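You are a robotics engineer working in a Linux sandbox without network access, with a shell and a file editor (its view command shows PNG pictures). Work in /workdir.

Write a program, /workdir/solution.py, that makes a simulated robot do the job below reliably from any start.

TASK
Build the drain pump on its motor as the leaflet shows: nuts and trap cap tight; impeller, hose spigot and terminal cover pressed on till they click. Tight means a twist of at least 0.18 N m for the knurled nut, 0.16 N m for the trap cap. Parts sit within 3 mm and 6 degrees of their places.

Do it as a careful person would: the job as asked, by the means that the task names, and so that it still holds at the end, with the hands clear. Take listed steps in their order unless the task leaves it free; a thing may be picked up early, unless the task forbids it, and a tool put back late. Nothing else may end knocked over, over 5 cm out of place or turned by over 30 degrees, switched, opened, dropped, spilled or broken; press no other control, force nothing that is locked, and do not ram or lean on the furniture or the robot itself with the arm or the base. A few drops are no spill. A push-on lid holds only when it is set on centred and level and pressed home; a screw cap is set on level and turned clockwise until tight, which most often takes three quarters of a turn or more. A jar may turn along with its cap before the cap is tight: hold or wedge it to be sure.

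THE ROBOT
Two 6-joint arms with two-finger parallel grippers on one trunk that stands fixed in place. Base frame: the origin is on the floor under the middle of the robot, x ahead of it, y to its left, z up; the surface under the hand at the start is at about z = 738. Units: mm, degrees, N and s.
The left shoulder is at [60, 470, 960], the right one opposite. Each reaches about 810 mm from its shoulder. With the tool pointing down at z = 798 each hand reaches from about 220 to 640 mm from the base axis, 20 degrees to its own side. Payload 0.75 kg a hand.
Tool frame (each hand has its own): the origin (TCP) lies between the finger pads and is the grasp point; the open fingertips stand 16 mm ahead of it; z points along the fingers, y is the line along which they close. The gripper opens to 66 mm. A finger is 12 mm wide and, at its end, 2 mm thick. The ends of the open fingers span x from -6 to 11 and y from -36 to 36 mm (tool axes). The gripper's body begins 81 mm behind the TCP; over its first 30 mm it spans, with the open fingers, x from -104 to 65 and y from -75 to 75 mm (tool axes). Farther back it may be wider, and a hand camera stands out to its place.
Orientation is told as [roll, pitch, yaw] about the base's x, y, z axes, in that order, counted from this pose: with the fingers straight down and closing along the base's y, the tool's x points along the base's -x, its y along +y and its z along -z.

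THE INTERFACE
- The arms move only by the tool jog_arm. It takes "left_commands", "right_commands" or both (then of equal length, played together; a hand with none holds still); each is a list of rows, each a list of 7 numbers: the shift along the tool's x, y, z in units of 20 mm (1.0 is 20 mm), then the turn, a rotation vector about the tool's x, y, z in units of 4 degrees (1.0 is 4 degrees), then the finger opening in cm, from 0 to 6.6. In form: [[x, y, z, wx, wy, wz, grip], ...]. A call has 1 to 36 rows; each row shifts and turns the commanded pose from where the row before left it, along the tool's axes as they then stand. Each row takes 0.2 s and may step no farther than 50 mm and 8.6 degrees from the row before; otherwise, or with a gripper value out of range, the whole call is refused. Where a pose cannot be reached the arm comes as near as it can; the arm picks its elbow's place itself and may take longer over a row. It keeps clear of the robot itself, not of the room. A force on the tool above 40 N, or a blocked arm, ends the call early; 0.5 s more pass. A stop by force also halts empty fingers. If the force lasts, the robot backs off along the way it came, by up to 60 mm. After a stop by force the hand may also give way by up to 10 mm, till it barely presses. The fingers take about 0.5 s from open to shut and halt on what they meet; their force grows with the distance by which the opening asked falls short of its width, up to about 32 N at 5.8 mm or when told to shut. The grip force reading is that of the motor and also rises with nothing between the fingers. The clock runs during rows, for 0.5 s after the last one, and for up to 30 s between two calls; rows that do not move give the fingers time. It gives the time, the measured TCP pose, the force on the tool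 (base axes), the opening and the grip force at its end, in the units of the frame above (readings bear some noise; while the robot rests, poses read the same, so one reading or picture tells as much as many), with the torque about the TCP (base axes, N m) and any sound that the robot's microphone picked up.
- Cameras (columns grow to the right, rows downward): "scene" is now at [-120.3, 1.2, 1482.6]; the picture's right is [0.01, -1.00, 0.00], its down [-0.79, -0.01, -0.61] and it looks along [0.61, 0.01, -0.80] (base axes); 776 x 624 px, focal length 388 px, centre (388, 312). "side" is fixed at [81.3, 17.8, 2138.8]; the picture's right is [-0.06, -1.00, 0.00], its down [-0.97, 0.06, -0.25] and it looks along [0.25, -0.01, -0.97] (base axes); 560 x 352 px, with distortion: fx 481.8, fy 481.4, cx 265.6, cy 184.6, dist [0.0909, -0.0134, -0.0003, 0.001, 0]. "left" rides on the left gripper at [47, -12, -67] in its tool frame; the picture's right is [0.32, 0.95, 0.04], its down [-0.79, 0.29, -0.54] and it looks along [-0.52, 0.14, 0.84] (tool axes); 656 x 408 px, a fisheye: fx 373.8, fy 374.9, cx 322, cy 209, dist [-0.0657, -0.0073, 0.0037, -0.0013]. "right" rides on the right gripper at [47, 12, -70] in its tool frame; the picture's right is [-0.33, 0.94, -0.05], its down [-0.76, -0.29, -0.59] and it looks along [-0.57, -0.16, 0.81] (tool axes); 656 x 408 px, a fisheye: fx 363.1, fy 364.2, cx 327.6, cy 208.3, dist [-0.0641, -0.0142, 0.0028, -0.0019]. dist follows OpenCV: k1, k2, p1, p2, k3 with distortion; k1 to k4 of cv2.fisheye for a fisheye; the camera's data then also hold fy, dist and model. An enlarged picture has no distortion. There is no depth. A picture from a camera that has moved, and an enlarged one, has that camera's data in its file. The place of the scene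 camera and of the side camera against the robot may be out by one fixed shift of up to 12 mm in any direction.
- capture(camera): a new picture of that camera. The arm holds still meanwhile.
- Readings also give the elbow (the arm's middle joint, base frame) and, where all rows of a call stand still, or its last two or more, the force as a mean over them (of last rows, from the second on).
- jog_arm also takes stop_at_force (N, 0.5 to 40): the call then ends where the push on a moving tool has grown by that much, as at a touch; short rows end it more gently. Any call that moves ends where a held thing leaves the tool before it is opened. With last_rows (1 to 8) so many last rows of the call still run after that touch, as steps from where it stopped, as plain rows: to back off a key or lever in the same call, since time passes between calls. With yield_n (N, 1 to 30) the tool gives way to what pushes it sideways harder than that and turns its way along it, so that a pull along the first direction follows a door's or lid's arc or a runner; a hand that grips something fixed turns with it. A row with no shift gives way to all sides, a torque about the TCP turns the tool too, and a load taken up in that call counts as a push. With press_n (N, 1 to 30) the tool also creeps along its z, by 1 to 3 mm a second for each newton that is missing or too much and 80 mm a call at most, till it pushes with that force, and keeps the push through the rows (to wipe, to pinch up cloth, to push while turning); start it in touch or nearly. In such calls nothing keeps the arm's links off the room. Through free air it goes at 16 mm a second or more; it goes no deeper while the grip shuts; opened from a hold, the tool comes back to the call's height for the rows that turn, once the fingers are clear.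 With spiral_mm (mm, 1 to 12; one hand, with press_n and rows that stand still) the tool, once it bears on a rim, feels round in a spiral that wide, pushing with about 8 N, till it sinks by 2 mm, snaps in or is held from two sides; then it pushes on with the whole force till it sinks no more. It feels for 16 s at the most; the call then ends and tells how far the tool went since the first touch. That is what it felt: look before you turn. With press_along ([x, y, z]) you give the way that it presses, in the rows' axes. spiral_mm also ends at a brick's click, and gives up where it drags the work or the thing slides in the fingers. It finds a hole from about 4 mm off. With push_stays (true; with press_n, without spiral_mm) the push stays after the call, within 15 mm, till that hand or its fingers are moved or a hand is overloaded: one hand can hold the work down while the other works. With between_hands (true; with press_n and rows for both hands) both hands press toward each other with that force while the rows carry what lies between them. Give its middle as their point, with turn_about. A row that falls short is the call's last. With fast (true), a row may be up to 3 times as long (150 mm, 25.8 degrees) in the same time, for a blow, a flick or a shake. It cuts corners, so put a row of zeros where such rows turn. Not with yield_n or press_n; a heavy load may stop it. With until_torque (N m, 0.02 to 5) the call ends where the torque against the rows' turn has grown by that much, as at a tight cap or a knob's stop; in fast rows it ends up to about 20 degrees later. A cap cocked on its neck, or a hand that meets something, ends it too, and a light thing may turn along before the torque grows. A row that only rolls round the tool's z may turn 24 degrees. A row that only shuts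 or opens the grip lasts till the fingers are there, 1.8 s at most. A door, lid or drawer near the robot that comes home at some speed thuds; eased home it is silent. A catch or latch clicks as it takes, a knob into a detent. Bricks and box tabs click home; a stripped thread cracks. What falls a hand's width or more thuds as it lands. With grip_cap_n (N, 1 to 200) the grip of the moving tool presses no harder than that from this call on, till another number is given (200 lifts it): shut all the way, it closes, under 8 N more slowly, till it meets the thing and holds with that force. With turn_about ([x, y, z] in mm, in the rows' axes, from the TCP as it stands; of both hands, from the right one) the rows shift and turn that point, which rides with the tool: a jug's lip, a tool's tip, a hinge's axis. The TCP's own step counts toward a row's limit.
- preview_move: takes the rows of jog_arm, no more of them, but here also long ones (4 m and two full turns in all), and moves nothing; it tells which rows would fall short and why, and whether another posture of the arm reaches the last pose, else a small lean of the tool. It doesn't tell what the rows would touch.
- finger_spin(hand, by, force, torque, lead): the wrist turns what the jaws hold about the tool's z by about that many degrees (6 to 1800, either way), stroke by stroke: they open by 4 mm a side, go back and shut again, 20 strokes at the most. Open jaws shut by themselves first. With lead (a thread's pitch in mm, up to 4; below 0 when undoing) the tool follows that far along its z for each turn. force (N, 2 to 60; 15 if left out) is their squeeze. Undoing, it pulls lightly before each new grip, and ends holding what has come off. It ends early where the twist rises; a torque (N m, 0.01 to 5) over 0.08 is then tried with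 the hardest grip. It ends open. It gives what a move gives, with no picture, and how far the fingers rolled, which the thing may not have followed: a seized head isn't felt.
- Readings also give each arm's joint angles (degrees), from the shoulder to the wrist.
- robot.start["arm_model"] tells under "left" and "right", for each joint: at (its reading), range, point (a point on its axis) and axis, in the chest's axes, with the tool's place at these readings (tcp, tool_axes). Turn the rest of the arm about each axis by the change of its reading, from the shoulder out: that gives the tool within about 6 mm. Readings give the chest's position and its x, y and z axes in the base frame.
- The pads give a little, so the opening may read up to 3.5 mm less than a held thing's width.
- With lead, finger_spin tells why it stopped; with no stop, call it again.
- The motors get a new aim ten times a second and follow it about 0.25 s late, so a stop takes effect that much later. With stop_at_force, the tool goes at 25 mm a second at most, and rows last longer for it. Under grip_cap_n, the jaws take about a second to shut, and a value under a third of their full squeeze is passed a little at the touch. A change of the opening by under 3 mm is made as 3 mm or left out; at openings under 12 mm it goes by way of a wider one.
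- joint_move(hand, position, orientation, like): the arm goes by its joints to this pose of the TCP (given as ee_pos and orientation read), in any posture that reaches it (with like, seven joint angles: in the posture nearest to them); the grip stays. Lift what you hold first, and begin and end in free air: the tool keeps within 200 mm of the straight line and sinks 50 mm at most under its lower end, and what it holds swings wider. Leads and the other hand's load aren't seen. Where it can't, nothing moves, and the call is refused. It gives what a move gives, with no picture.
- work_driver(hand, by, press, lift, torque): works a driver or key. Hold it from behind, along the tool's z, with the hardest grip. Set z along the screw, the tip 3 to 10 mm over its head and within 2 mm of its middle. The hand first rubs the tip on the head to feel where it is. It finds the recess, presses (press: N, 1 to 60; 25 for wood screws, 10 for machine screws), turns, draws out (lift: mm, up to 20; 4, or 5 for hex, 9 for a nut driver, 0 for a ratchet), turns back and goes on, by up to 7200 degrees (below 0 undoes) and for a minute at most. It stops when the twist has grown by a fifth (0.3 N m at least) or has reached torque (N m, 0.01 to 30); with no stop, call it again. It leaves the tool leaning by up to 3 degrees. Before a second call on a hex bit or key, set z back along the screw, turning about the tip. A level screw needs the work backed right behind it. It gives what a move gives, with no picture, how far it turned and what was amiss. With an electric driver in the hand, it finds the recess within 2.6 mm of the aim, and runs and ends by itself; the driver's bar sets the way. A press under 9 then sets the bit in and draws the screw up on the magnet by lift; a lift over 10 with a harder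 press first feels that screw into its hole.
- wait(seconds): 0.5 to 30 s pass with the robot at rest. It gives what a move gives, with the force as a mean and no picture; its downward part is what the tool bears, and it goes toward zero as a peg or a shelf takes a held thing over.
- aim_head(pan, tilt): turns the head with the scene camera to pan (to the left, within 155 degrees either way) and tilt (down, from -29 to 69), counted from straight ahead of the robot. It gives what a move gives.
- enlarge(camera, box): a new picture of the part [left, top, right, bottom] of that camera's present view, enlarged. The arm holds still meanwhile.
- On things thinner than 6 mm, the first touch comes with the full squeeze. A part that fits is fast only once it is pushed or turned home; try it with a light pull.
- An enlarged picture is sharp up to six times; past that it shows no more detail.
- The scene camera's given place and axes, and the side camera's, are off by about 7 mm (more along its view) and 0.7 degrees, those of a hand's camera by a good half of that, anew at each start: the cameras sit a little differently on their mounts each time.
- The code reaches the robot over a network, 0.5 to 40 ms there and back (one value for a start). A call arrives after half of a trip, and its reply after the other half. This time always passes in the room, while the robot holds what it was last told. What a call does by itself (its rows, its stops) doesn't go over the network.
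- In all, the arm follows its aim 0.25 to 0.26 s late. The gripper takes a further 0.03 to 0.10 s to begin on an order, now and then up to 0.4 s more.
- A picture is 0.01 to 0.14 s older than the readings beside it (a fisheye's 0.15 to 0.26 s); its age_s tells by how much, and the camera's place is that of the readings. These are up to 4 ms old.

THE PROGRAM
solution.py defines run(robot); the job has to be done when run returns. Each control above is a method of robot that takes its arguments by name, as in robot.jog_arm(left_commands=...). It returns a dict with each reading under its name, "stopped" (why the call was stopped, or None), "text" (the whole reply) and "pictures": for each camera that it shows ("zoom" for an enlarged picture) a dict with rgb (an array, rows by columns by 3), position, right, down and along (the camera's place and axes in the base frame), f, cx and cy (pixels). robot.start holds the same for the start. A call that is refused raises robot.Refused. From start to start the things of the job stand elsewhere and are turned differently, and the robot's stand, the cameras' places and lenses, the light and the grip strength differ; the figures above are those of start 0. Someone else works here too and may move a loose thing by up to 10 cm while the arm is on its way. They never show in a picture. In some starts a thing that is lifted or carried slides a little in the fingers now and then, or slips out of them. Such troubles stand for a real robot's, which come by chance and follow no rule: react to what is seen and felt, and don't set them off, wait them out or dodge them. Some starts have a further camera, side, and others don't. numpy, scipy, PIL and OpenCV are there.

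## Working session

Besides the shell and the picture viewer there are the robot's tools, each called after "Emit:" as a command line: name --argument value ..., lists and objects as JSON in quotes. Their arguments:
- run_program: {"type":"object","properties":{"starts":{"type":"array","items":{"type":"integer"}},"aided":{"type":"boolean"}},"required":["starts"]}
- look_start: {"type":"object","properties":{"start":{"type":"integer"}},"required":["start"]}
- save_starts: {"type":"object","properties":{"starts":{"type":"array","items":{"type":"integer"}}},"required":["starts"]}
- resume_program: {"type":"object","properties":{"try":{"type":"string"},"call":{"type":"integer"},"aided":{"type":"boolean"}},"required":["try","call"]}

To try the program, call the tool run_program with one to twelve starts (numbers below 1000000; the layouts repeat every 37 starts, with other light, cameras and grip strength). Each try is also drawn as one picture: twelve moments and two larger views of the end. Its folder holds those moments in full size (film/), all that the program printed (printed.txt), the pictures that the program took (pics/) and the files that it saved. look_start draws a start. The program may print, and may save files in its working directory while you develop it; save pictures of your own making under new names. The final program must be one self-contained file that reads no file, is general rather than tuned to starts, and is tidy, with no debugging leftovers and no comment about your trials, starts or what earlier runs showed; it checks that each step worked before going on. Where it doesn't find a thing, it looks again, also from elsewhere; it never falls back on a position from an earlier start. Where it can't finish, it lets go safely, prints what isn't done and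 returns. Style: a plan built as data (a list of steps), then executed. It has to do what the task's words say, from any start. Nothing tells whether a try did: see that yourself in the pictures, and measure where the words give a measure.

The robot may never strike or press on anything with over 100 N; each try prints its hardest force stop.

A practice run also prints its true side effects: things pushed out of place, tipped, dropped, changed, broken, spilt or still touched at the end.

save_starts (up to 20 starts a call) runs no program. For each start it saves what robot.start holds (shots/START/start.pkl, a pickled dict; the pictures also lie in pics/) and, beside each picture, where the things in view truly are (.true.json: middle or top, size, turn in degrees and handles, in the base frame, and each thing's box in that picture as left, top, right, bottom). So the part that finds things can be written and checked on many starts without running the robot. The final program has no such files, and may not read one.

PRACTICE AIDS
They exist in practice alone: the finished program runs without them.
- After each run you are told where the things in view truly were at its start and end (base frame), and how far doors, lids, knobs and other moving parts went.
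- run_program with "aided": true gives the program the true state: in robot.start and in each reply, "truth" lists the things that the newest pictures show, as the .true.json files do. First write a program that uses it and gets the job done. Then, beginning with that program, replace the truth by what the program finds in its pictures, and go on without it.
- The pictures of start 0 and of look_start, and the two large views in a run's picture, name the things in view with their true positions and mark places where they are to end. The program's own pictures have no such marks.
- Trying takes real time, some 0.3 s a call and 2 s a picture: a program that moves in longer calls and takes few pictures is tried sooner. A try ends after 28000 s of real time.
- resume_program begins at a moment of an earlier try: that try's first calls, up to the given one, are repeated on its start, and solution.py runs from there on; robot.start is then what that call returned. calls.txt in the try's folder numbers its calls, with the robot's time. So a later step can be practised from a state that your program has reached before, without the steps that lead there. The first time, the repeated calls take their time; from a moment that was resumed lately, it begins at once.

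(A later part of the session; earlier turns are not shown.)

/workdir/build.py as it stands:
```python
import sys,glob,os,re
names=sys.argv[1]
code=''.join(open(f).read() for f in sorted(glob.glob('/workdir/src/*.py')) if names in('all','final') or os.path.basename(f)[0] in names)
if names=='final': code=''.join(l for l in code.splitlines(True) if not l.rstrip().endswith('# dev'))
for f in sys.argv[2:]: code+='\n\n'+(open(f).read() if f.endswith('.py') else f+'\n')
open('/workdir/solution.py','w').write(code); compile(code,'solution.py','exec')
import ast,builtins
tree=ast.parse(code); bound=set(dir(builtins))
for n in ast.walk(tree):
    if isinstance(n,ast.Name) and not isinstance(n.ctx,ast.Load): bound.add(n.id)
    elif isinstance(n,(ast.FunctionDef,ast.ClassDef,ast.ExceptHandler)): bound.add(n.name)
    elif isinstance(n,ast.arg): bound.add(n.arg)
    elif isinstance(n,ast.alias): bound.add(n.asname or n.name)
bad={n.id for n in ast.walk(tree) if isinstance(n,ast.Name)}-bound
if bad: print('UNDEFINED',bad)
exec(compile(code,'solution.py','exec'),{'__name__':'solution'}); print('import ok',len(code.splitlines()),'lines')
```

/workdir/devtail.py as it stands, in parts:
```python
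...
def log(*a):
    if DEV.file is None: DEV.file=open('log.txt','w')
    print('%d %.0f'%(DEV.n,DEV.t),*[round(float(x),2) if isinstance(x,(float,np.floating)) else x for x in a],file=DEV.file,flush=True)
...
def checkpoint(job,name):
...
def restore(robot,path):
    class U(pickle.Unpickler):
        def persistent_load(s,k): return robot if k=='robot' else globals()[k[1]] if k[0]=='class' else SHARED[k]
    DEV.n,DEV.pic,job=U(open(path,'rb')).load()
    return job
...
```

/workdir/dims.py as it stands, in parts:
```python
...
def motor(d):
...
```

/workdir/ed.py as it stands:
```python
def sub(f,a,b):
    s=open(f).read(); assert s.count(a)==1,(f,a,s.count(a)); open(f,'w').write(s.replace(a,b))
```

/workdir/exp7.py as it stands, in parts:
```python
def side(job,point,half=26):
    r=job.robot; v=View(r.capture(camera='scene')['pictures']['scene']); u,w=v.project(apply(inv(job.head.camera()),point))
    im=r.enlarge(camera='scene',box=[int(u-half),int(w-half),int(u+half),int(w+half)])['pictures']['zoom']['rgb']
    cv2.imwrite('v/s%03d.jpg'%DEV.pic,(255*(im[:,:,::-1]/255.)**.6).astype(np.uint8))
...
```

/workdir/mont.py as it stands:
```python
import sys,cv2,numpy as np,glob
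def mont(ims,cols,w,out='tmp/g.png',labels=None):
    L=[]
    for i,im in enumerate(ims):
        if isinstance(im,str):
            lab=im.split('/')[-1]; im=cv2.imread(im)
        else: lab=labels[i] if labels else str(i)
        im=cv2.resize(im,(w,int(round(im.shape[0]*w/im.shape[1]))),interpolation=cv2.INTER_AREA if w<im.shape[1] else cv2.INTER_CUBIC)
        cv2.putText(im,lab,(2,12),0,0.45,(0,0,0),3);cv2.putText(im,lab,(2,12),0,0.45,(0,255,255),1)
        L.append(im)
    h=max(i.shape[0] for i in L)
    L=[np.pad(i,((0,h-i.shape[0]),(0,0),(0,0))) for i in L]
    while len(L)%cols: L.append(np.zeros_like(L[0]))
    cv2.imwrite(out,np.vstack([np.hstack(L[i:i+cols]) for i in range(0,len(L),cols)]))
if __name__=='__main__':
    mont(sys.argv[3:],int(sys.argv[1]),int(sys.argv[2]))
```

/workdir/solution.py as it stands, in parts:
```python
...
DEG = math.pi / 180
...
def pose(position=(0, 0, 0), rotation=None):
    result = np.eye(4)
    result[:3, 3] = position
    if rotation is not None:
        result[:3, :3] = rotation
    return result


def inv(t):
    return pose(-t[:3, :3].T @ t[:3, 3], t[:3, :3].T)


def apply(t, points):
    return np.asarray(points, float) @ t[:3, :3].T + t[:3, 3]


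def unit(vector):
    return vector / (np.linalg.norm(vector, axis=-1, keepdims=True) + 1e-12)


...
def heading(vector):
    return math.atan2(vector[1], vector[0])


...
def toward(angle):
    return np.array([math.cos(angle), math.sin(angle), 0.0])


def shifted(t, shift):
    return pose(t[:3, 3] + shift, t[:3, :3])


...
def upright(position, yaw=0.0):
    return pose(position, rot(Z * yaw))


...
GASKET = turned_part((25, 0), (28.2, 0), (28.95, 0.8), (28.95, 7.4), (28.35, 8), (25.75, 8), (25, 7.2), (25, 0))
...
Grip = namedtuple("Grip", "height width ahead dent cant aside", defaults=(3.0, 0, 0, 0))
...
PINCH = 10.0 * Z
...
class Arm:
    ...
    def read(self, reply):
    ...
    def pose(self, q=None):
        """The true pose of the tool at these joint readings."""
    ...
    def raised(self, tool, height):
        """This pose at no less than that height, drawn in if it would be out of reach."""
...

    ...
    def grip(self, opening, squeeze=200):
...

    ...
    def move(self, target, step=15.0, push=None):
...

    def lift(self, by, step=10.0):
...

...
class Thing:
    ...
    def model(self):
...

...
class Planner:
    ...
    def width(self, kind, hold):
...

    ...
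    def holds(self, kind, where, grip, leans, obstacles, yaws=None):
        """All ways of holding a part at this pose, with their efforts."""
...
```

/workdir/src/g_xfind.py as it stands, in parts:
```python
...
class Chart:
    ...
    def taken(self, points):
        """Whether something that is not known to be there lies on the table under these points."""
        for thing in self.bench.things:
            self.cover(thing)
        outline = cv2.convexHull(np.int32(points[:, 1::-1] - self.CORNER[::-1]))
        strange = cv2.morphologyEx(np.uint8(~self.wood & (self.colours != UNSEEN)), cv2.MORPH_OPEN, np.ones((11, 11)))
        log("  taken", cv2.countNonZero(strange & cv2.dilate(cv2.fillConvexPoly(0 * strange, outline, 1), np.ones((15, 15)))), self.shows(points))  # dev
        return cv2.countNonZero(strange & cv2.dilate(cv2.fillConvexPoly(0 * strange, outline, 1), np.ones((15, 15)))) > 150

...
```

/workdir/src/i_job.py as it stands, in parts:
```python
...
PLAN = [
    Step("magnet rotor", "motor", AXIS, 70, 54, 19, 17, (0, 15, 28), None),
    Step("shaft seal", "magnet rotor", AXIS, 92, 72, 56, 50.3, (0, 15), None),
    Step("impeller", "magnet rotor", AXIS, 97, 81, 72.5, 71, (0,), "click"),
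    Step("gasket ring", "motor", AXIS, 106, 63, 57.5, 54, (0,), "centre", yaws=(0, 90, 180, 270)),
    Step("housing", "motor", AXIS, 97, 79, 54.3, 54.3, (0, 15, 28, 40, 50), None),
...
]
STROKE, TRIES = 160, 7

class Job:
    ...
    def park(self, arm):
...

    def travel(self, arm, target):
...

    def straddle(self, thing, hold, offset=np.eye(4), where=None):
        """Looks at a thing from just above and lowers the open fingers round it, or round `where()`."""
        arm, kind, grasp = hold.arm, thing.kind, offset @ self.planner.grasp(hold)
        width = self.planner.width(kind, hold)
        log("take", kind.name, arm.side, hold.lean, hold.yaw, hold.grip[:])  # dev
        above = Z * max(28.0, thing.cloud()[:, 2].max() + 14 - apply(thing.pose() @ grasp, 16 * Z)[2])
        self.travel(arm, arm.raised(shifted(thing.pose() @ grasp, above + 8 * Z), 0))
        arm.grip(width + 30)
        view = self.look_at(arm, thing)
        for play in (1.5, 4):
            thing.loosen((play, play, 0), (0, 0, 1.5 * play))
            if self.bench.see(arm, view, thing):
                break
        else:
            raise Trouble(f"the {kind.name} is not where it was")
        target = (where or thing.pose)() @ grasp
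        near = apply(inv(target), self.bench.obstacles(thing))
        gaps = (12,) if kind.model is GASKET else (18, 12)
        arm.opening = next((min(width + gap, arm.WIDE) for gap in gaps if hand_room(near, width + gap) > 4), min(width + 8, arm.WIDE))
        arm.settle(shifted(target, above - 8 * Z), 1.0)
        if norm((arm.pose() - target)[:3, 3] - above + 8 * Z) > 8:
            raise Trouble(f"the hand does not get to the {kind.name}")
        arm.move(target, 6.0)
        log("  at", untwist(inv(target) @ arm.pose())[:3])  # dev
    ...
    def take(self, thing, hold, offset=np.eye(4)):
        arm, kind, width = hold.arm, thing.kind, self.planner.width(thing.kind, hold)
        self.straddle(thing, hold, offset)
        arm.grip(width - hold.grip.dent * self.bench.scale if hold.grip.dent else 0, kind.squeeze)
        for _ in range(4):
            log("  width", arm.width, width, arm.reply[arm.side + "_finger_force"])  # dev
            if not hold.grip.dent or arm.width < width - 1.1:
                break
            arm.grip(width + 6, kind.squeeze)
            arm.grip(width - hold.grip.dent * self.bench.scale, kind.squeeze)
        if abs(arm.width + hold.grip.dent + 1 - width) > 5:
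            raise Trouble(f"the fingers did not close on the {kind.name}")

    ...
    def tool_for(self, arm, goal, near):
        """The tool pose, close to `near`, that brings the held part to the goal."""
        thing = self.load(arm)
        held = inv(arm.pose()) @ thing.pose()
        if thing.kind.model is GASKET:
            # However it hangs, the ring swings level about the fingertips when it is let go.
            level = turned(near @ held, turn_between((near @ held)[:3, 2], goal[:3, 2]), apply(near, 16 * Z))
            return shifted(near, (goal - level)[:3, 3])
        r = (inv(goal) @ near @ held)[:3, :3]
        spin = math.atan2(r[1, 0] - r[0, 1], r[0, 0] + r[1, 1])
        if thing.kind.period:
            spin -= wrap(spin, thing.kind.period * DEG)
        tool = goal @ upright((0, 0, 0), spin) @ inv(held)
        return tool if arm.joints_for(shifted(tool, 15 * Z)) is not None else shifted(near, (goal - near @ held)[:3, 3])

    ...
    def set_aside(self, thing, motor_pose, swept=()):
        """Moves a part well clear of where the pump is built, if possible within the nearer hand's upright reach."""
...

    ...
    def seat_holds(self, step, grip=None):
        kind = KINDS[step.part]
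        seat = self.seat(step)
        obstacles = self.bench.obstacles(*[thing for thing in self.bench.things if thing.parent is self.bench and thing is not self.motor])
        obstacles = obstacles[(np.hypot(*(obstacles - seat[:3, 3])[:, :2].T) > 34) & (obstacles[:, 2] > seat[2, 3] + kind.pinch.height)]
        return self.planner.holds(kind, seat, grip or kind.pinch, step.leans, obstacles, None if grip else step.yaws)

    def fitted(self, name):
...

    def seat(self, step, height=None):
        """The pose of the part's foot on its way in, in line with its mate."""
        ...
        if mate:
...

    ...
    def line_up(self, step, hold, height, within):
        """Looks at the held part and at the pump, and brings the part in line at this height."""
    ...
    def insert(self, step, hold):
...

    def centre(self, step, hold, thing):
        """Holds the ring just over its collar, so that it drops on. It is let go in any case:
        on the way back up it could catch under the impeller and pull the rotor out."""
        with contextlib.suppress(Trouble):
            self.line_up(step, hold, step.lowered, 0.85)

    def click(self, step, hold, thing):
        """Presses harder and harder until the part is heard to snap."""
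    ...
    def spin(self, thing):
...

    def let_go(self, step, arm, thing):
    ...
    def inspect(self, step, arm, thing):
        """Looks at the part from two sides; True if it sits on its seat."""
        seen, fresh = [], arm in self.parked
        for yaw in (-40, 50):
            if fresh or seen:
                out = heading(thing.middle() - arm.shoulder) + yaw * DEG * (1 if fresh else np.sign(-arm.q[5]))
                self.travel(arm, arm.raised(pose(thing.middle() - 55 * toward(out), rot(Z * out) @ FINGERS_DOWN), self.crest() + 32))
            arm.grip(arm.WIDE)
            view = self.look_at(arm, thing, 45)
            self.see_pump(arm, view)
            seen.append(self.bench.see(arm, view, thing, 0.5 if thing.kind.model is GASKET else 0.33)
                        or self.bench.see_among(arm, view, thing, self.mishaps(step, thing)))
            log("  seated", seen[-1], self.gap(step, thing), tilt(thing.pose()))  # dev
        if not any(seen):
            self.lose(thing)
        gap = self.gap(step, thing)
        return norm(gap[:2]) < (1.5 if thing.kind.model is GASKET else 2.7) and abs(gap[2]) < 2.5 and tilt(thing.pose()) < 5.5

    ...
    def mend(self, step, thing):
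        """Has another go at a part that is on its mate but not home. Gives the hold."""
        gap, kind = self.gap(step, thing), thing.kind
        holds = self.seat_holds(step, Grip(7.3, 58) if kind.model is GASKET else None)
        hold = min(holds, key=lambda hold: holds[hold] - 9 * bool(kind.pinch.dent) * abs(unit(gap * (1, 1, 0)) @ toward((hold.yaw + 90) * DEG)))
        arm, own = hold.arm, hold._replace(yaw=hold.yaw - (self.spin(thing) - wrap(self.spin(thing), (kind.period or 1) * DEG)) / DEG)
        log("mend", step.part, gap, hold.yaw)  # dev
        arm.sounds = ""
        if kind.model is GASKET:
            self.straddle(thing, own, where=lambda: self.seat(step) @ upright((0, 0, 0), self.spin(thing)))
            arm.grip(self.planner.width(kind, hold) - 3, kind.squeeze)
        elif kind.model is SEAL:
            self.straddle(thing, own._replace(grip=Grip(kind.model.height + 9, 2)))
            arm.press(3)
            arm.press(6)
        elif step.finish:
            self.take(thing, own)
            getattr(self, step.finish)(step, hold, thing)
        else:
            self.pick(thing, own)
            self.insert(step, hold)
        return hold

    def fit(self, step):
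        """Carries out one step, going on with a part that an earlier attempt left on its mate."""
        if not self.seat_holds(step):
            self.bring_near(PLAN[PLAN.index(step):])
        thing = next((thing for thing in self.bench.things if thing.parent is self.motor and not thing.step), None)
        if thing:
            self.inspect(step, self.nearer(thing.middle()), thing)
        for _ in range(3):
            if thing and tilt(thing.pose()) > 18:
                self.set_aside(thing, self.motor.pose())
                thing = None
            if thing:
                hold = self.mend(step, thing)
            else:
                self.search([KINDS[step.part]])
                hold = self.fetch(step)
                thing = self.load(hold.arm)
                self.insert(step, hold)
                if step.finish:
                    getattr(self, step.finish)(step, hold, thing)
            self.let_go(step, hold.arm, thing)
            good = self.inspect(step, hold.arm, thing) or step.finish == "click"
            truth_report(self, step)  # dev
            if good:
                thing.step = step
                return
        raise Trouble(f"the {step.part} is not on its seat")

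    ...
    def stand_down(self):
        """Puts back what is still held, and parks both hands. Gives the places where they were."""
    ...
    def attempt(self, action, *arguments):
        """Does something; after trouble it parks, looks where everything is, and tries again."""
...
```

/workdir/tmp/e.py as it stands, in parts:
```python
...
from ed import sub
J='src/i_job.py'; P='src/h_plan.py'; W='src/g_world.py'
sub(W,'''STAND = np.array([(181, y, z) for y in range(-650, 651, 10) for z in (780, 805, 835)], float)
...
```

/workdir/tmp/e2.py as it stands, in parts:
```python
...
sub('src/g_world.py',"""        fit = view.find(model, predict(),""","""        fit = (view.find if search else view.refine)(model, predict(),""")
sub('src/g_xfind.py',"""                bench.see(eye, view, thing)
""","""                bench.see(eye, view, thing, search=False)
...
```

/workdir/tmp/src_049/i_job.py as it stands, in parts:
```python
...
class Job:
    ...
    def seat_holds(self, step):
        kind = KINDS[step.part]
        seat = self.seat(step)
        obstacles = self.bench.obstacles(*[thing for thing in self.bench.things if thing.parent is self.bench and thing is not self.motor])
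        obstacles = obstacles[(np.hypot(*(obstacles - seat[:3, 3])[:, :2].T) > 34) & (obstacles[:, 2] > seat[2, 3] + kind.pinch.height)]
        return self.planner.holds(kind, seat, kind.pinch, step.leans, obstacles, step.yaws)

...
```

View /workdir/tmp/g.png

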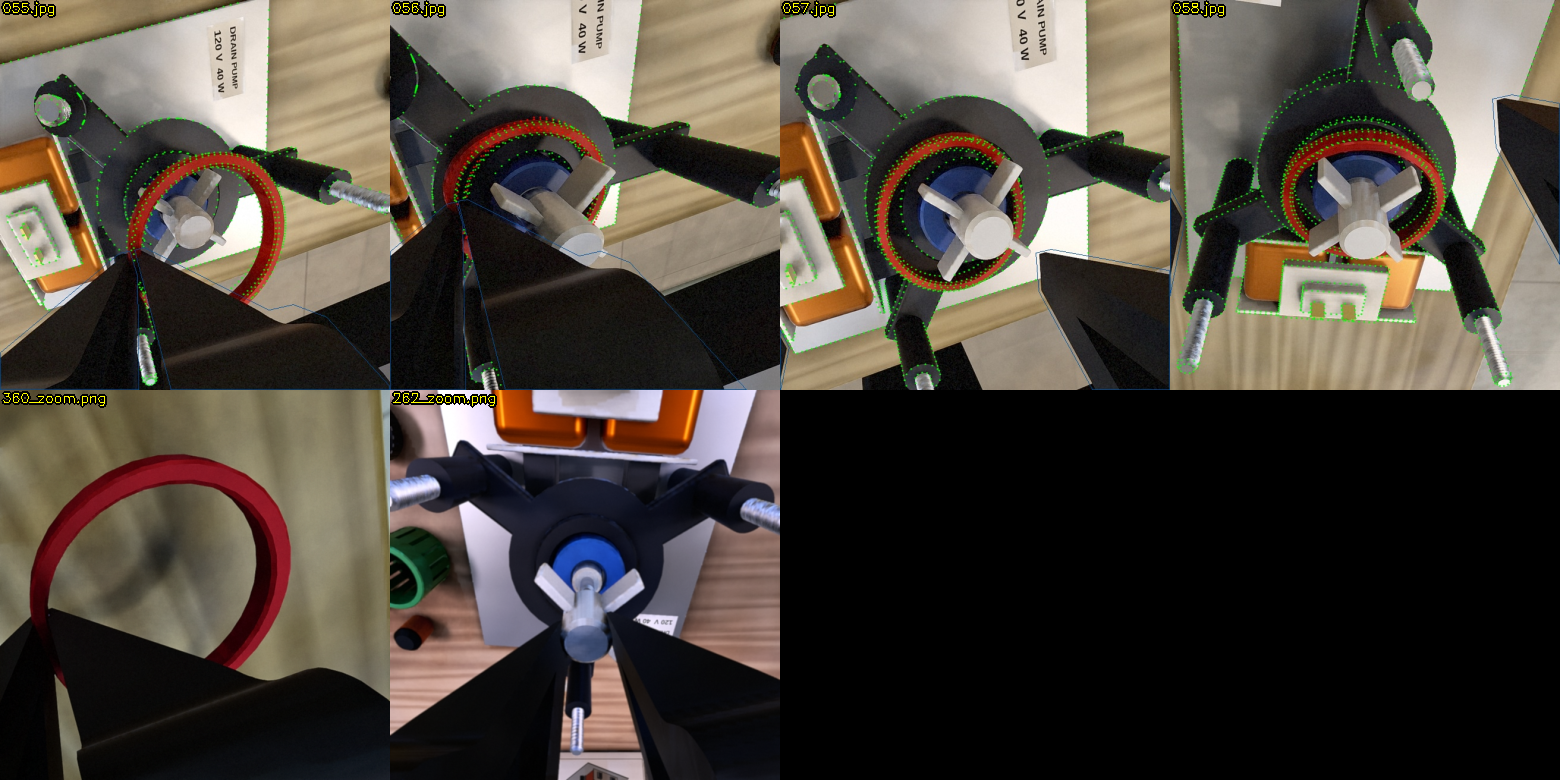

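```bash
cd /workdir && cat > pic.sh <<'EOF'
#!/bin/bash
# pic.sh run call -> the picture file of that call
k=$(awk -v n=$2 '$1+0<=n && ($4=="enlarge"||$4=="capture")' runs/$1/calls.txt | wc -l)
ls runs/$1/pics/*.png | grep -v /000_ | sort -t/ -k4 -n | sed -n ${k}p
EOF
chmod +x pic.sh; python mont.py 4 380 $(./pic.sh 064_start18 360) $(./pic.sh 064_start51 264) $(./pic.sh 064_start19 429) $(./pic.sh 064_start16 394)
```

```text
(no output)
```

View /workdir/tmp/g.png

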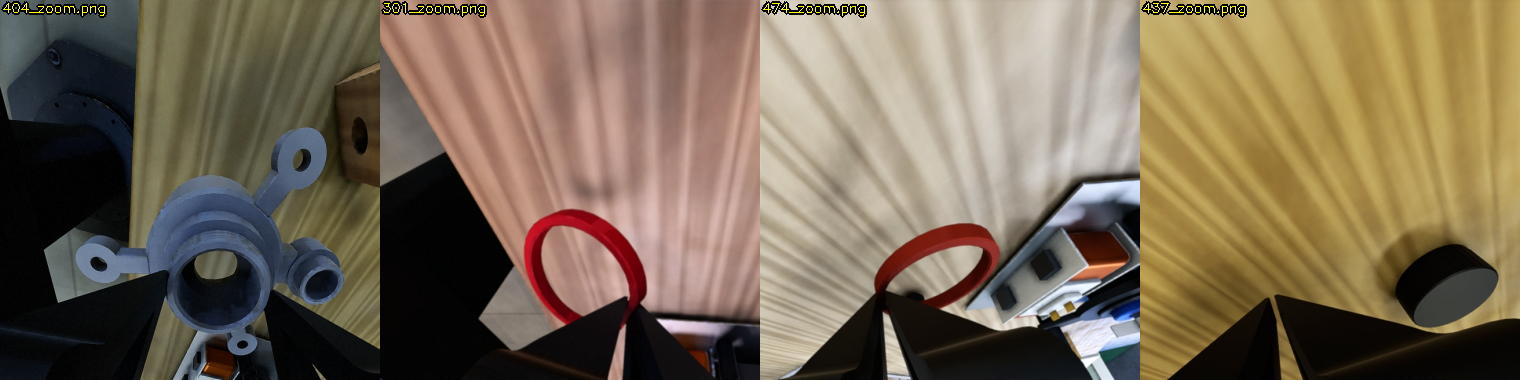

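```bash
cd /workdir && cp -r src tmp/src_064 && cat > /tmp/e1.py <<'EOF'
import sys; sys.path.insert(0,'/workdir')
from ed import sub
sub('src/g_xfind.py','''cv2.MORPH_OPEN, np.ones((11, 11)))
''','''cv2.MORPH_OPEN, np.ones((11, 11))) & self.table
''')
sub('src/g_xfind.py','''np.ones((15, 15)))) > 150''','''np.ones((15, 15)))) > 300''')
sub('src/i_job.py','''AXIS, 106, 63, 57.5, 54, (0,), "centre", yaws''','''AXIS, 106, 68, 57.5, 54, (0,), None, yaws''')
sub('src/i_job.py','''    def centre(self, step, hold, thing):
        """Holds the ring just over its collar, so that it drops on. It is let go in any case:
        on the way back up it could catch under the impeller and pull the rotor out."""
        with contextlib.suppress(Trouble):
            self.line_up(step, hold, step.lowered, 0.85)

''','')
sub('src/i_job.py','''            if thing.kind.model is GASKET:
                return True
''','''            if thing.kind.model is GASKET:
                # On the way back up the ring could catch under the impeller and pull the rotor out.
                return True
''')
sub('src/i_job.py','''        if thing.kind.model is GASKET:
            # The ring may jam between the fingers, which get room to open only as they rise.
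            for opening, rise in ((arm.width + 5.5, 8), (arm.width + 10.3, 17)):
                arm.grip(opening)
                arm.lift(rise, 4.0)
''','''        if thing.kind.model is GASKET and arm.width < 6:
            # The finger inside the ring has little room beside the impeller, so the hand gives way as it opens.
            arm.grip(arm.width + 5.5)
            arm.opening = 13.0
            arm.move(shifted(arm.pose(), 2.5 * toward(heading((arm.pose() - thing.pose())[:, 3])) + 2 * Z), 0.8)
''')
sub('src/i_job.py','''(1.5 if thing.kind.model is GASKET else 2.7)''','''(1.9 if thing.kind.model is GASKET else 2.7)''')
sub('src/i_job.py','''        holds = self.seat_holds(step, Grip(7.3, 58) if kind.model is GASKET else None)
        hold = min(holds, key=lambda hold: holds[hold] - 9 * bool(kind.pinch.dent) * abs(unit(gap * (1, 1, 0)) @ toward((hold.yaw + 90) * DEG)))
''','''        holds = self.seat_holds(step, RING_GRIP if kind.model is GASKET else None)
        hold = min(holds, key=holds.get)
''')
sub('src/i_job.py','''        gap, kind = self.gap(step, thing), thing.kind
''','''        gap, kind = (thing.pose() - self.seat(step))[:3, 3] * (1, 1, 0), thing.kind
''')
sub('src/i_job.py','''            self.straddle(thing, own, where=lambda: self.seat(step) @ upright((0, 0, 0), self.spin(thing)))
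            arm.grip(self.planner.width(kind, hold) - 3, kind.squeeze)
''','''            self.slide_ring(step, hold, thing)
''')
sub('src/i_job.py','''        gap, kind = (thing.pose() - self.seat(step))[:3, 3] * (1, 1, 0), thing.kind
''','''        kind = thing.kind
''')
sub('src/i_job.py','''log("mend", step.part, gap, hold.yaw)''','''log("mend", step.part, self.gap(step, thing), hold.yaw)''')
sub('src/i_job.py','''    def fit(self, step):
''','''    def slide_ring(self, step, hold, thing):
        """Takes a ring that is perched on its collar from outside, and slides it until it drops on."""
        def gap():
            return (thing.pose() - self.seat(step))[:3, 3] * (1, 1, 0)

        arm = hold.arm
        self.straddle(thing, hold, lambda: shifted(self.seat(step), gap()))
        arm.grip(self.planner.width(thing.kind, hold) - 5, thing.kind.squeeze)
        goal = target = shifted(self.seat(step) @ self.planner.grasp(hold), 1.5 * Z - 0.6 * unit(gap()))
        for _ in range(3):
            arm.move(target, 1.5)
            target = shifted(target, 0.6 * (apply(goal, PINCH) - apply(arm.pose(), PINCH)))
            log("  slid", apply(inv(self.seat(step)) @ arm.pose(), PINCH) - apply(inv(self.seat(step)) @ goal, PINCH))  # dev

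    def fit(self, step):
''')
sub('src/i_job.py','''    def straddle(self, thing, hold, offset=np.eye(4), where=None):
        """Looks at a thing from just above and lowers the open fingers round it, or round `where()`."""
        arm, kind, grasp = hold.arm, thing.kind, offset @ self.planner.grasp(hold)
''','''    def straddle(self, thing, hold, where):
        """Looks at a thing from just above and lowers the open fingers for a hold on the pose `where()`."""
        arm, kind, grasp = hold.arm, thing.kind, self.planner.grasp(hold)
''')
sub('src/i_job.py','''apply(thing.pose() @ grasp, 16 * Z)[2])
        self.travel(arm, arm.raised(shifted(thing.pose() @ grasp, above + 8 * Z), 0))''','''apply(where() @ grasp, 16 * Z)[2])
        self.travel(arm, arm.raised(shifted(where() @ grasp, above + 8 * Z), 0))''')
sub('src/i_job.py','''(where or thing.pose)() @ grasp''','''where() @ grasp''')
sub('src/i_job.py','''self.straddle(thing, hold, offset)''','''self.straddle(thing, hold, lambda: thing.pose() @ offset)''')
sub('src/i_job.py','''grip=Grip(kind.model.height + 9, 2)))''','''grip=Grip(kind.model.height + 9, 2)), thing.pose)''')
sub('src/i_job.py','''step.leans, obstacles, None if grip else step.yaws)''','''step.leans, obstacles, step.yaws)''')
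sub('src/i_job.py','''STROKE, TRIES = 160, 7''','''STROKE, TRIES, RING_GRIP = 160, 7, Grip(7.3, 58)''')
EOF
python /tmp/e1.py && grep -B6 -A3 "min() iter" runs/064_start5/log.txt | cut -c1-200; grep "CHECKPOINT 3" runs/064*/log.txt; cat > /tmp/t.py <<'EOF'
import sys,glob; sys.argv=['x']
exec(open('/workdir/solution.py').read())
for r in sorted(glob.glob('/workdir/runs/06[04]_start*')+glob.glob('/workdir/runs/056_start*')):
    job=restore(None,r+'/cp/3.pkl')
    print(r[-12:],round(job.bench.scale,2),{(h.arm.side[0],h.yaw):round(e,1) for h,e in job.seat_holds(PLAN[3],RING_GRIP).items()},{(h.arm.side[0],h.yaw):round(e,1) for h,e in job.seat_holds(PLAN[3]).items()})
EOF
python build.py all devtail.py && python /tmp/t.py | sed 's/np.float64//g'
```

```text
  File "solution.py", line 1955, in attempt
    return action(*arguments)
  File "solution.py", line 1886, in fit
    hold = self.mend(step, thing)
  File "solution.py", line 1855, in mend
    hold = min(holds, key=lambda hold: holds[hold] - 9 * bool(kind.pinch.dent) * abs(unit(gap * (1, 1, 0)) @ toward((hold.yaw + 90) * DEG)))
ValueError: min() iterable argument is empty

runs/064_start15/log.txt:273 430 CHECKPOINT 3 call 273
runs/064_start16/log.txt:321 468 CHECKPOINT 3 call 321
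runs/064_start18/log.txt:271 409 CHECKPOINT 3 call 271
runs/064_start19/log.txt:371 565 CHECKPOINT 3 call 371
runs/064_start48/log.txt:244 384 CHECKPOINT 3 call 244
runs/064_start5/log.txt:282 422 CHECKPOINT 3 call 282
runs/064_start51/log.txt:245 378 CHECKPOINT 3 call 245
import ok 2068 lines
/056_start10 1.03 {('l', 90): (4.3), ('l', 270): (8.4)} {('l', 90): (5.0), ('l', 180): (2.6), ('l', 270): (13.3)}
/056_start11 1.07 {('l', 90): (3.5), ('l', 270): (7.9)} {('l', 90): (4.8), ('l', 180): (5.5), ('l', 270): (12.1)}
/056_start13 1.05 {('r', 90): (2.7), ('r', 270): (8.9)} {('r', 90): (3.8), ('r', 270): (13.1)}
s/056_start4 0.99 {('r', 90): (3.1), ('r', 270): (9.8)} {('r', 90): (4.2), ('r', 270): (15.2)}
s/056_start7 1.0 {('l', 90): (3.1), ('l', 270): (9.4)} {('l', 90): (4.3), ('l', 270): (14.7)}
s/056_start8 0.93 {('r', 90): (3.4), ('r', 270): (10.9)} {('r', 0): (2.8), ('r', 90): (4.4), ('r', 270): (17.8)}
s/056_start9 0.94 {('r', 90): (3.2), ('r', 270): (11.3)} {('r', 90): (4.3), ('r', 270): (17.8)}
/060_start12 0.93 {('r', 90): (6.0), ('r', 270): (10.6)} {('l', 270): (18.3), ('r', 0): (2.9), ('r', 90): (6.5), ('r', 270): (17.6)}
/060_start14 1.0 {('r', 90): (2.9), ('r', 270): (9.9)} {('r', 0): (6.7), ('r', 90): (4.0), ('r', 270): (14.8)}
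/060_start15 1.0 {('l', 90): (2.9), ('l', 270): (10.2)} {('l', 90): (4.0), ('l', 180): (6.3), ('l', 270): (15.2)}
/060_start16 0.93 {('r', 90): (5.7), ('r', 270): (10.6)} {('r', 0): (4.0), ('r', 90): (7.7), ('r', 270): (17.5)}
/060_start17 1.03 {('l', 90): (2.7), ('l', 270): (11.2), ('r', 90): (6.1), ('r', 270): (8.6)} {('l', 90): (3.7), ('l', 180): (2.7), ('l', 270): (17.6), ('r', 90): (9.7), ('r', 270): (14.3)}
s/060_start3 1.06 {('r', 90): (2.6), ('r', 270): (9.8)} {('r', 0): (2.7), ('r', 90): (3.6), ('r', 270): (14.8)}
s/060_start5 1.04 {('r', 90): (5.8), ('r', 270): (8.2)} {('r', 0): (3.5), ('r', 90): (8.1), ('r', 270): (12.8)}
/064_start15 1.0 {('l', 90): (2.9), ('l', 270): (10.2)} {('l', 90): (4.0), ('l', 180): (6.3), ('l', 270): (15.2)}
/064_start16 0.93 {('r', 90): (5.6), ('r', 270): (10.6)} {('r', 0): (4.0), ('r', 90): (7.6), ('r', 270): (17.5)}
/064_start18 0.94 {('r', 90): (3.1), ('r', 270): (11.3)} {('r', 0): (6.9), ('r', 90): (4.3), ('r', 270): (17.6)}
/064_start19 0.93 {('r', 90): (3.4), ('r', 270): (10.9)} {('r', 0): (2.8), ('r', 90): (4.4), ('r', 270): (17.8)}
/064_start48 1.07 {('l', 90): (3.6), ('l', 270): (7.8)} {('l', 90): (4.9), ('l', 180): (5.3), ('l', 270): (12.1)}
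s/064_start5 1.04 {('r', 90): (5.8), ('r', 270): (8.2)} {('r', 0): (3.5), ('r', 90): (8.1), ('r', 270): (12.8)}
/064_start51 1.01 {('r', 90): (2.9), ('r', 270): (9.9)} {('r', 0): (6.8), ('r', 90): (4.0), ('r', 270): (14.8)}
```

```bash
cd /workdir && cat > /tmp/e1.py <<'EOF'
import sys; sys.path.insert(0,'/workdir')
from ed import sub
sub('src/i_job.py','''if thing.parent is self.bench and thing is not self.motor])
        obstacles = obstacles[(np''','''if not thing.step and thing is not self.motor])
        obstacles = obstacles[(np''')
EOF
python /tmp/e1.py; cat > exp14.py <<'EOF'
def experiment(robot):
    job=Job(robot); job.attempt(job.prepare); job.attempt(job.arrange)
    for i in range(4):
        checkpoint(job,i); job.attempt(job.fit,PLAN[i])
    step=PLAN[3]; rnd=np.random.default_rng(int(os.getcwd().split('start')[-1]))
    for i in range(4):
        checkpoint(job,'x%d'%i)
        thing=job.fitted('gasket ring'); thing.step=None
        if i%2==0:
            holds=job.seat_holds(step,RING_GRIP); hold=min(holds,key=holds.get); arm=hold.arm
            job.straddle(thing,hold,lambda: job.seat(step)); arm.grip(58*job.bench.scale-5)
            off=toward(rnd.uniform(0,6.3))*rnd.uniform(3.5,7); log('DISPLACE',off)
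            with contextlib.suppress(Trouble):
                arm.lift(5,2.0); arm.move(shifted(arm.pose(),job.motor.pose()[:3,:3]@off),2.0)
            job.let_go(step,arm,thing); job.park(arm)
        else:
            log('ASIDE')
            with contextlib.suppress(Trouble): job.set_aside(thing,job.motor.pose())
            job.stand_down()
        job.attempt(job.fit,step)
    checkpoint(job,4); job.attempt(job.fit,PLAN[4]); job.stand_down()
EOF
cat > gs.sh <<'EOF'
r=$1; shift
for s in $*; do echo "== $s: $(awk '/CHECKPOINT 3/{f=1} /CHECKPOINT 4/{f=0} f' runs/${r}_start$s/log.txt | grep -E 'TRUTH gasket|mend|left the tool.*}|DISPL|ASIDE|slid|hangs|lowered|TROUBLE|MOVED|take gasket' | cut -d' ' -f3- | sed 's/tilt None.*//; s/gasket ring//; s/.*left the tool.*/DROP/; s/ ([0-9].*//; s/\(\.[0-9]\)[0-9]\([] ]\)/\1\2/g' | tr -s ' ' | head -${N:-60}| tr '\n' ';' | sed 's/;\(DISPL\|ASIDE\)/\n\1/g; s/\[ /[/g; s/ hangs /h/g; s/take /T/g' | cut -c1-700)"; done
EOF
chmod +x gs.sh; python build.py all devtail.py exp14.py "run=guarded(spied(experiment))"
```

```text
import ok 2094 lines
```

Emit:
run_program --starts '[42,37,40,44,45,46,49]' --aided true

```text
start 42: the program ran to its end; ended at 991 s after 638 calls; force stops 0; side effects: none; picture: runs/065_start42/film.png
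truly, at the start (base frame, mm): pump motor middle [405.0, 19.0, 799.0], turned -175.0 degrees; magnet rotor middle [410.0, 352.0, 772.0], turned -111.0 degrees; shaft seal middle [464.0, 457.0, 747.0]; gasket ring middle [580.0, 373.0, 743.0]; pump housing middle [527.0, 228.0, 778.0], turned 99.0 degrees; check valve middle [353.0, -153.0, 753.0], turned -19.0 degrees; coin strainer middle [583.0, 60.0, 760.0], turned 76.0 degrees; impeller middle [400.0, 264.0, 751.0], turned -174.0 degrees; knurled nut middle [409.0, -311.0, 747.0], turned -40.0 degrees; knurled nut middle [332.0, -286.0, 747.0], turned -165.0 degrees; knurled nut middle [555.0, -202.0, 747.0], turned -127.0 degrees; hose spigot middle [485.0, -200.0, 756.0], turned -147.0 degrees; trap cap middle [275.0, -384.0, 754.0], turned -155.0 degrees; terminal cover middle [539.0, -74.0, 750.0], turned -31.0 degrees; rotor block middle [347.0, 204.0, 750.0], turned -94.0 degrees
truly, at the end (base frame, mm): pump motor middle [329.0, -107.0, 799.0], turned 174.0 degrees; magnet rotor middle [328.0, -120.0, 789.0], turned 108.0 degrees; shaft seal middle [327.0, -119.0, 799.0]; gasket ring middle [328.0, -120.0, 799.0]; pump housing middle [320.0, -132.0, 834.0], turned 173.0 degrees; check valve middle [515.0, -335.0, 753.0], turned -34.0 degrees; coin strainer middle [583.0, 60.0, 760.0], turned 76.0 degrees; impeller middle [328.0, -120.0, 823.0], turned 132.0 degrees; knurled nut middle [409.0, -311.0, 747.0], turned -40.0 degrees; knurled nut middle [332.0, -286.0, 747.0], turned -165.0 degrees; knurled nut middle [555.0, -202.0, 747.0], turned -127.0 degrees; hose spigot middle [485.0, -200.0, 756.0], turned -147.0 degrees; trap cap middle [275.0, -384.0, 754.0], turned -155.0 degrees; terminal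 cover middle [539.0, -74.0, 750.0], turned -31.0 degrees; rotor block middle [347.0, 204.0, 750.0], turned -94.0 degrees

start 37: the program ran to its end; ended at 900 s after 611 calls; force stops 0; side effects: none; picture: runs/065_start37/film.png
truly, at the start (base frame, mm): pump motor middle [507.0, -54.0, 796.0], turned 87.0 degrees; magnet rotor middle [453.0, 54.0, 770.0], turned 55.0 degrees; shaft seal middle [367.0, -342.0, 746.0]; gasket ring middle [343.0, 322.0, 742.0]; pump housing middle [629.0, 175.0, 776.0], turned -157.0 degrees; check valve middle [437.0, -190.0, 751.0], turned 127.0 degrees; coin strainer middle [389.0, -230.0, 758.0], turned 20.0 degrees; impeller middle [314.0, -90.0, 749.0], turned 75.0 degrees; knurled nut middle [501.0, -404.0, 746.0], turned -140.0 degrees; knurled nut middle [351.0, -13.0, 746.0], turned 32.0 degrees; knurled nut middle [315.0, -311.0, 746.0], turned -152.0 degrees; hose spigot middle [585.0, 367.0, 755.0], turned -65.0 degrees; trap cap middle [565.0, -214.0, 753.0], turned -40.0 degrees; terminal cover middle [437.0, 140.0, 748.0], turned -31.0 degrees; rotor block middle [353.0, 61.0, 748.0], turned -73.0 degrees; leaflet middle [797.0, -157.0, 864.0], turned -84.0 degrees
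truly, at the end (base frame, mm): pump motor middle [406.0, -138.0, 796.0], turned 75.0 degrees; magnet rotor middle [394.0, -134.0, 787.0], turned 56.0 degrees; shaft seal middle [395.0, -135.0, 796.0]; gasket ring middle [394.0, -134.0, 797.0]; pump housing middle [383.0, -124.0, 831.0], turned 75.0 degrees; check valve middle [414.0, -442.0, 751.0], turned 140.0 degrees; coin strainer middle [306.0, -238.0, 758.0], turned 22.0 degrees; impeller middle [394.0, -134.0, 820.0], turned 121.0 degrees; knurled nut middle [501.0, -404.0, 746.0], turned -140.0 degrees; knurled nut middle [521.0, -491.0, 746.0], turned -118.0 degrees; knurled nut middle [315.0, -311.0, 746.0], turned -152.0 degrees; hose spigot middle [585.0, 367.0, 755.0], turned -65.0 degrees; trap cap middle [436.0, -371.0, 753.0], turned -85.0 degrees; terminal cover middle [437.0, 140.0, 748.0], turned -31.0 degrees
Trouble: the coin strainer is not where it was.
Trouble: the right arm was stopped in row 2 (right hand): the held thing left the tool; the commanded pose is now the measured one.

start 40: the program ran to its end; ended at 769 s after 506 calls; force stops 0; side effects: none; picture: runs/065_start40/film.png
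truly, at the start (base frame, mm): pump motor middle [430.0, -120.0, 794.0], turned -15.0 degrees; magnet rotor middle [274.0, 63.0, 767.0], turned -72.0 degrees; shaft seal middle [341.0, -390.0, 741.0]; gasket ring middle [542.0, 294.0, 737.0]; pump housing middle [477.0, 124.0, 774.0], turned -124.0 degrees; check valve middle [267.0, -251.0, 747.0], turned 22.0 degrees; coin strainer middle [545.0, -430.0, 755.0], turned 48.0 degrees; impeller middle [625.0, -284.0, 745.0], turned 90.0 degrees; knurled nut middle [290.0, 251.0, 742.0], turned -4.0 degrees; knurled nut middle [402.0, 394.0, 742.0], turned 14.0 degrees; knurled nut middle [261.0, -416.0, 742.0], turned -173.0 degrees; hose spigot middle [395.0, -429.0, 751.0], turned 76.0 degrees; trap cap middle [489.0, -327.0, 749.0], turned -98.0 degrees; terminal cover middle [333.0, -325.0, 744.0], turned -19.0 degrees; rotor block middle [353.0, 186.0, 744.0], turned -115.0 degrees; leaflet middle [728.0, 9.0, 874.0], turned -95.0 degrees
truly, at the end (base frame, mm): pump motor middle [392.0, -146.0, 794.0], turned -5.0 degrees; magnet rotor middle [394.0, -133.0, 784.0], turned -43.0 degrees; shaft seal middle [395.0, -133.0, 794.0]; gasket ring middle [394.0, -133.0, 794.0]; pump housing middle [400.0, -120.0, 831.0], turned -5.0 degrees; check valve middle [267.0, -251.0, 747.0], turned 22.0 degrees; coin strainer middle [545.0, -430.0, 755.0], turned 48.0 degrees; impeller middle [394.0, -133.0, 819.0], turned 132.0 degrees; knurled nut middle [290.0, 251.0, 742.0], turned -4.0 degrees; knurled nut middle [402.0, 394.0, 742.0], turned 14.0 degrees; knurled nut middle [261.0, -416.0, 742.0], turned -173.0 degrees; hose spigot middle [395.0, -429.0, 751.0], turned 76.0 degrees; trap cap middle [489.0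, -327.0, 749.0], turned -98.0 degrees; terminal cover middle [333.0, -325.0, 744.0], turned -19.0 degrees
Trouble: the gasket ring is not in the hand as it was.

start 44: the program ran to its end; ended at 676 s after 469 calls; force stops 0; side effects: none; picture: runs/065_start44/film.png
truly, at the start (base frame, mm): pump motor middle [490.0, 81.0, 796.0], turned -74.0 degrees; magnet rotor middle [287.0, 134.0, 771.0], turned -116.0 degrees; shaft seal middle [458.0, 471.0, 747.0]; gasket ring middle [341.0, 351.0, 743.0]; pump housing middle [558.0, 288.0, 777.0], turned 93.0 degrees; check valve middle [504.0, -279.0, 752.0], turned -107.0 degrees; coin strainer middle [486.0, -394.0, 759.0], turned 131.0 degrees; impeller middle [355.0, 462.0, 750.0], turned 141.0 degrees; knurled nut middle [299.0, -12.0, 747.0], turned -173.0 degrees; knurled nut middle [325.0, -143.0, 747.0], turned -36.0 degrees; knurled nut middle [361.0, -471.0, 747.0], turned 124.0 degrees; hose spigot middle [399.0, -138.0, 756.0], turned -19.0 degrees; trap cap middle [237.0, -373.0, 754.0], turned -104.0 degrees; terminal cover middle [562.0, -141.0, 749.0], turned 163.0 degrees; rotor block middle [334.0, 247.0, 749.0], turned -50.0 degrees
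truly, at the end (base frame, mm): pump motor middle [417.0, 117.0, 796.0], turned -44.0 degrees; magnet rotor middle [426.0, 126.0, 787.0], turned -148.0 degrees; shaft seal middle [424.0, 126.0, 797.0]; gasket ring middle [426.0, 126.0, 797.0]; pump housing middle [439.0, 132.0, 831.0], turned -44.0 degrees; check valve middle [504.0, -279.0, 752.0], turned -107.0 degrees; coin strainer middle [486.0, -394.0, 759.0], turned 131.0 degrees; impeller middle [426.0, 126.0, 820.0], turned 91.0 degrees; knurled nut middle [299.0, -12.0, 747.0], turned -173.0 degrees; knurled nut middle [325.0, -143.0, 747.0], turned -36.0 degrees; knurled nut middle [361.0, -471.0, 747.0], turned 124.0 degrees; hose spigot middle [399.0, -138.0, 756.0], turned -19.0 degrees; trap cap middle [237.0, -373.0, 754.0], turned -104.0 degrees; terminal cover middle [562.0, -141.0, 749.0], turned 163.0 degrees; rotor block middle [334.0, 247.0, 749.0], turned -50.0 degrees

start 45: the program ran to its end; ended at 1160 s after 776 calls; force stops 6, the hardest at 42 N; side effects: dp housing is still touched; picture: runs/065_start45/film.png
truly, at the start (base frame, mm): pump motor middle [454.0, -77.0, 800.0], turned 14.0 degrees; magnet rotor middle [326.0, 17.0, 777.0], turned -54.0 degrees; shaft seal middle [312.0, -24.0, 754.0]; gasket ring middle [610.0, 303.0, 751.0]; pump housing middle [476.0, 108.0, 782.0], turned -115.0 degrees; check valve middle [232.0, -267.0, 759.0], turned -57.0 degrees; coin strainer middle [618.0, -354.0, 766.0], turned 12.0 degrees; impeller middle [324.0, 423.0, 757.0], turned 105.0 degrees; knurled nut middle [344.0, -293.0, 754.0], turned -7.0 degrees; knurled nut middle [475.0, -410.0, 754.0], turned -30.0 degrees; knurled nut middle [392.0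, -518.0, 754.0], turned 166.0 degrees; hose spigot middle [302.0, -383.0, 762.0], turned -90.0 degrees; trap cap middle [471.0, -254.0, 760.0], turned -1.0 degrees; terminal cover middle [575.0, -193.0, 756.0], turned 65.0 degrees; rotor block middle [368.0, 159.0, 756.0], turned -136.0 degrees
truly, at the end (base frame, mm): pump motor middle [391.0, 32.0, 868.0], turned -66.0 degrees; magnet rotor middle [424.0, 39.0, 879.0], turned -84.0 degrees; shaft seal middle [437.0, 37.0, 877.0]; gasket ring middle [402.0, 37.0, 870.0]; pump housing middle [414.0, 34.0, 919.0], turned -67.0 degrees; check valve middle [232.0, -267.0, 759.0], turned -57.0 degrees; coin strainer middle [618.0, -354.0, 766.0], turned 12.0 degrees; impeller middle [453.0, 30.0, 875.0], turned 124.0 degrees; knurled nut middle [344.0, -293.0, 754.0], turned -7.0 degrees; knurled nut middle [475.0, -410.0, 754.0], turned -30.0 degrees; knurled nut middle [392.0, -518.0, 754.0], turned 166.0 degrees; hose spigot middle [302.0, -383.0, 762.0], turned -90.0 degrees; trap cap middle [485.0, -265.0, 760.0], turned -2.0 degrees; terminal cover middle [575.0, -193.0, 756.0], turned 65.0 degrees; rotor block middle [368.0, 160.0, 756.0], turned -137.0 degrees; leaflet middle [760.0, -98.0, 879.0], turned -97.0 degrees
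Trouble: the right arm was stopped in row 7 (right hand): the held thing left the tool; the commanded pose is now the measured one.
Trouble: the impeller is not where it was.
Trouble: the gasket ring is not in the hand as it was.
Trouble: the right arm was stopped in row 16 (right hand): the force on the tool passed its limit at 40 N (the readings are from after the stop); the commanded pose is now the measured one.
Trouble: the motor is not where it was.
Trouble: the right arm was stopped in row 28 (right hand): the force on the tool passed its limit at 42 N (the readings are from after the stop); the commanded pose is now the measured one.
Trouble: the right arm was stopped in row 5 (right hand): the force on the tool passed its limit at 40 N (the readings are from after the stop); the commanded pose is now the measured one.
Trouble: the right arm was stopped in row 3 (right hand): the force on the tool passed its limit at 40 N (the readings are from after the stop); the commanded pose is now the measured one.
Trouble: the right arm was stopped in row 4 (right hand): the force on the tool passed its limit at 40 N (the readings are from after the stop); the commanded pose is now the measured one.
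Trouble: the right arm was stopped in row 4 (right hand): the force on the tool passed its limit at 40 N (the readings are from after the stop); the commanded pose is now the measured one.
EXC Trouble('too many attempts have failed')

start 46: the program ran to its end; ended at 979 s after 662 calls; force stops 0; side effects: none; picture: runs/065_start46/film.png
truly, at the start (base frame, mm): pump motor middle [426.0, -40.0, 789.0], turned -93.0 degrees; magnet rotor middle [396.0, 230.0, 765.0], turned -138.0 degrees; shaft seal middle [296.0, 420.0, 742.0]; gasket ring middle [435.0, 402.0, 739.0]; pump housing middle [490.0, 173.0, 771.0], turned -7.0 degrees; check valve middle [310.0, 19.0, 747.0], turned -77.0 degrees; coin strainer middle [315.0, -353.0, 754.0], turned -161.0 degrees; impeller middle [317.0, -415.0, 745.0], turned -141.0 degrees; knurled nut middle [558.0, -189.0, 743.0], turned 113.0 degrees; knurled nut middle [367.0, 260.0, 743.0], turned -93.0 degrees; knurled nut middle [550.0, -328.0, 743.0], turned -21.0 degrees; hose spigot middle [490.0, -397.0, 751.0], turned 49.0 degrees; trap cap middle [464.0, -197.0, 749.0], turned -131.0 degrees; terminal cover middle [378.0, -201.0, 744.0], turned 60.0 degrees; rotor block middle [355.0, 155.0, 744.0], turned -55.0 degrees
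truly, at the end (base frame, mm): pump motor middle [381.0, -105.0, 789.0], turned -102.0 degrees; magnet rotor middle [392.0, -107.0, 780.0], turned -130.0 degrees; shaft seal middle [392.0, -106.0, 789.0]; gasket ring middle [392.0, -107.0, 790.0]; pump housing middle [402.0, -115.0, 821.0], turned -102.0 degrees; check valve middle [520.0, -493.0, 747.0], turned 103.0 degrees; coin strainer middle [315.0, -353.0, 754.0], turned -161.0 degrees; impeller middle [392.0, -107.0, 811.0], turned -158.0 degrees; knurled nut middle [558.0, -189.0, 743.0], turned 113.0 degrees; knurled nut middle [367.0, 260.0, 743.0], turned -93.0 degrees; knurled nut middle [550.0, -328.0, 743.0], turned -21.0 degrees; hose spigot middle [490.0, -397.0, 751.0], turned 49.0 degrees; trap cap middle [412.0, -480.0, 749.0], turned -102.0 degrees; terminal cover middle [427.0, -314.0, 744.0], turned 90.0 degrees
Trouble: the right arm was stopped in row 2 (right hand): the held thing left the tool; the commanded pose is now the measured one.
Trouble: the right arm was stopped in row 8 (right hand): the held thing left the tool; the commanded pose is now the measured one.
Trouble: the right arm was stopped in row 2 (right hand): the held thing left the tool; the commanded pose is now the measured one.

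start 49: the program ran to its end; ended at 770 s after 504 calls; force stops 0; side effects: none; picture: runs/065_start49/film.png
truly, at the start (base frame, mm): pump motor middle [407.0, -17.0, 795.0], turned 127.0 degrees; magnet rotor middle [546.0, 68.0, 772.0], turned 76.0 degrees; shaft seal middle [423.0, -200.0, 749.0]; gasket ring middle [296.0, 398.0, 746.0]; pump housing middle [520.0, 243.0, 777.0], turned 50.0 degrees; check valve middle [326.0, 291.0, 754.0], turned -4.0 degrees; coin strainer middle [550.0, 1.0, 761.0], turned -90.0 degrees; impeller middle [653.0, -216.0, 752.0], turned -101.0 degrees; knurled nut middle [542.0, -212.0, 749.0], turned 8.0 degrees; knurled nut middle [595.0, -83.0, 749.0], turned -80.0 degrees; knurled nut middle [485.0, 363.0, 749.0], turned -160.0 degrees; hose spigot middle [453.0, -306.0, 757.0], turned -78.0 degrees; trap cap middle [400.0, -381.0, 755.0], turned 140.0 degrees; terminal cover middle [538.0, -290.0, 751.0], turned 134.0 degrees; rotor block middle [375.0, 181.0, 751.0], turned -29.0 degrees
truly, at the end (base frame, mm): pump motor middle [358.0, -68.0, 795.0], turned 109.0 degrees; magnet rotor middle [346.0, -73.0, 787.0], turned 33.0 degrees; shaft seal middle [345.0, -73.0, 795.0]; gasket ring middle [347.0, -71.0, 796.0]; pump housing middle [334.0, -71.0, 827.0], turned 110.0 degrees; check valve middle [326.0, 291.0, 754.0], turned -4.0 degrees; coin strainer middle [550.0, 1.0, 761.0], turned -90.0 degrees; impeller middle [346.0, -73.0, 817.0], turned -28.0 degrees; knurled nut middle [542.0, -212.0, 749.0], turned 8.0 degrees; knurled nut middle [595.0, -83.0, 749.0], turned -80.0 degrees; knurled nut middle [485.0, 363.0, 749.0], turned -160.0 degrees; hose spigot middle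 [453.0, -306.0, 757.0], turned -78.0 degrees; trap cap middle [400.0, -381.0, 755.0], turned 140.0 degrees; terminal cover middle [538.0, -290.0, 751.0], turned 134.0 degrees
Trouble: the impeller is not where it was.
Trouble: the gasket ring has slipped in the fingers.
```

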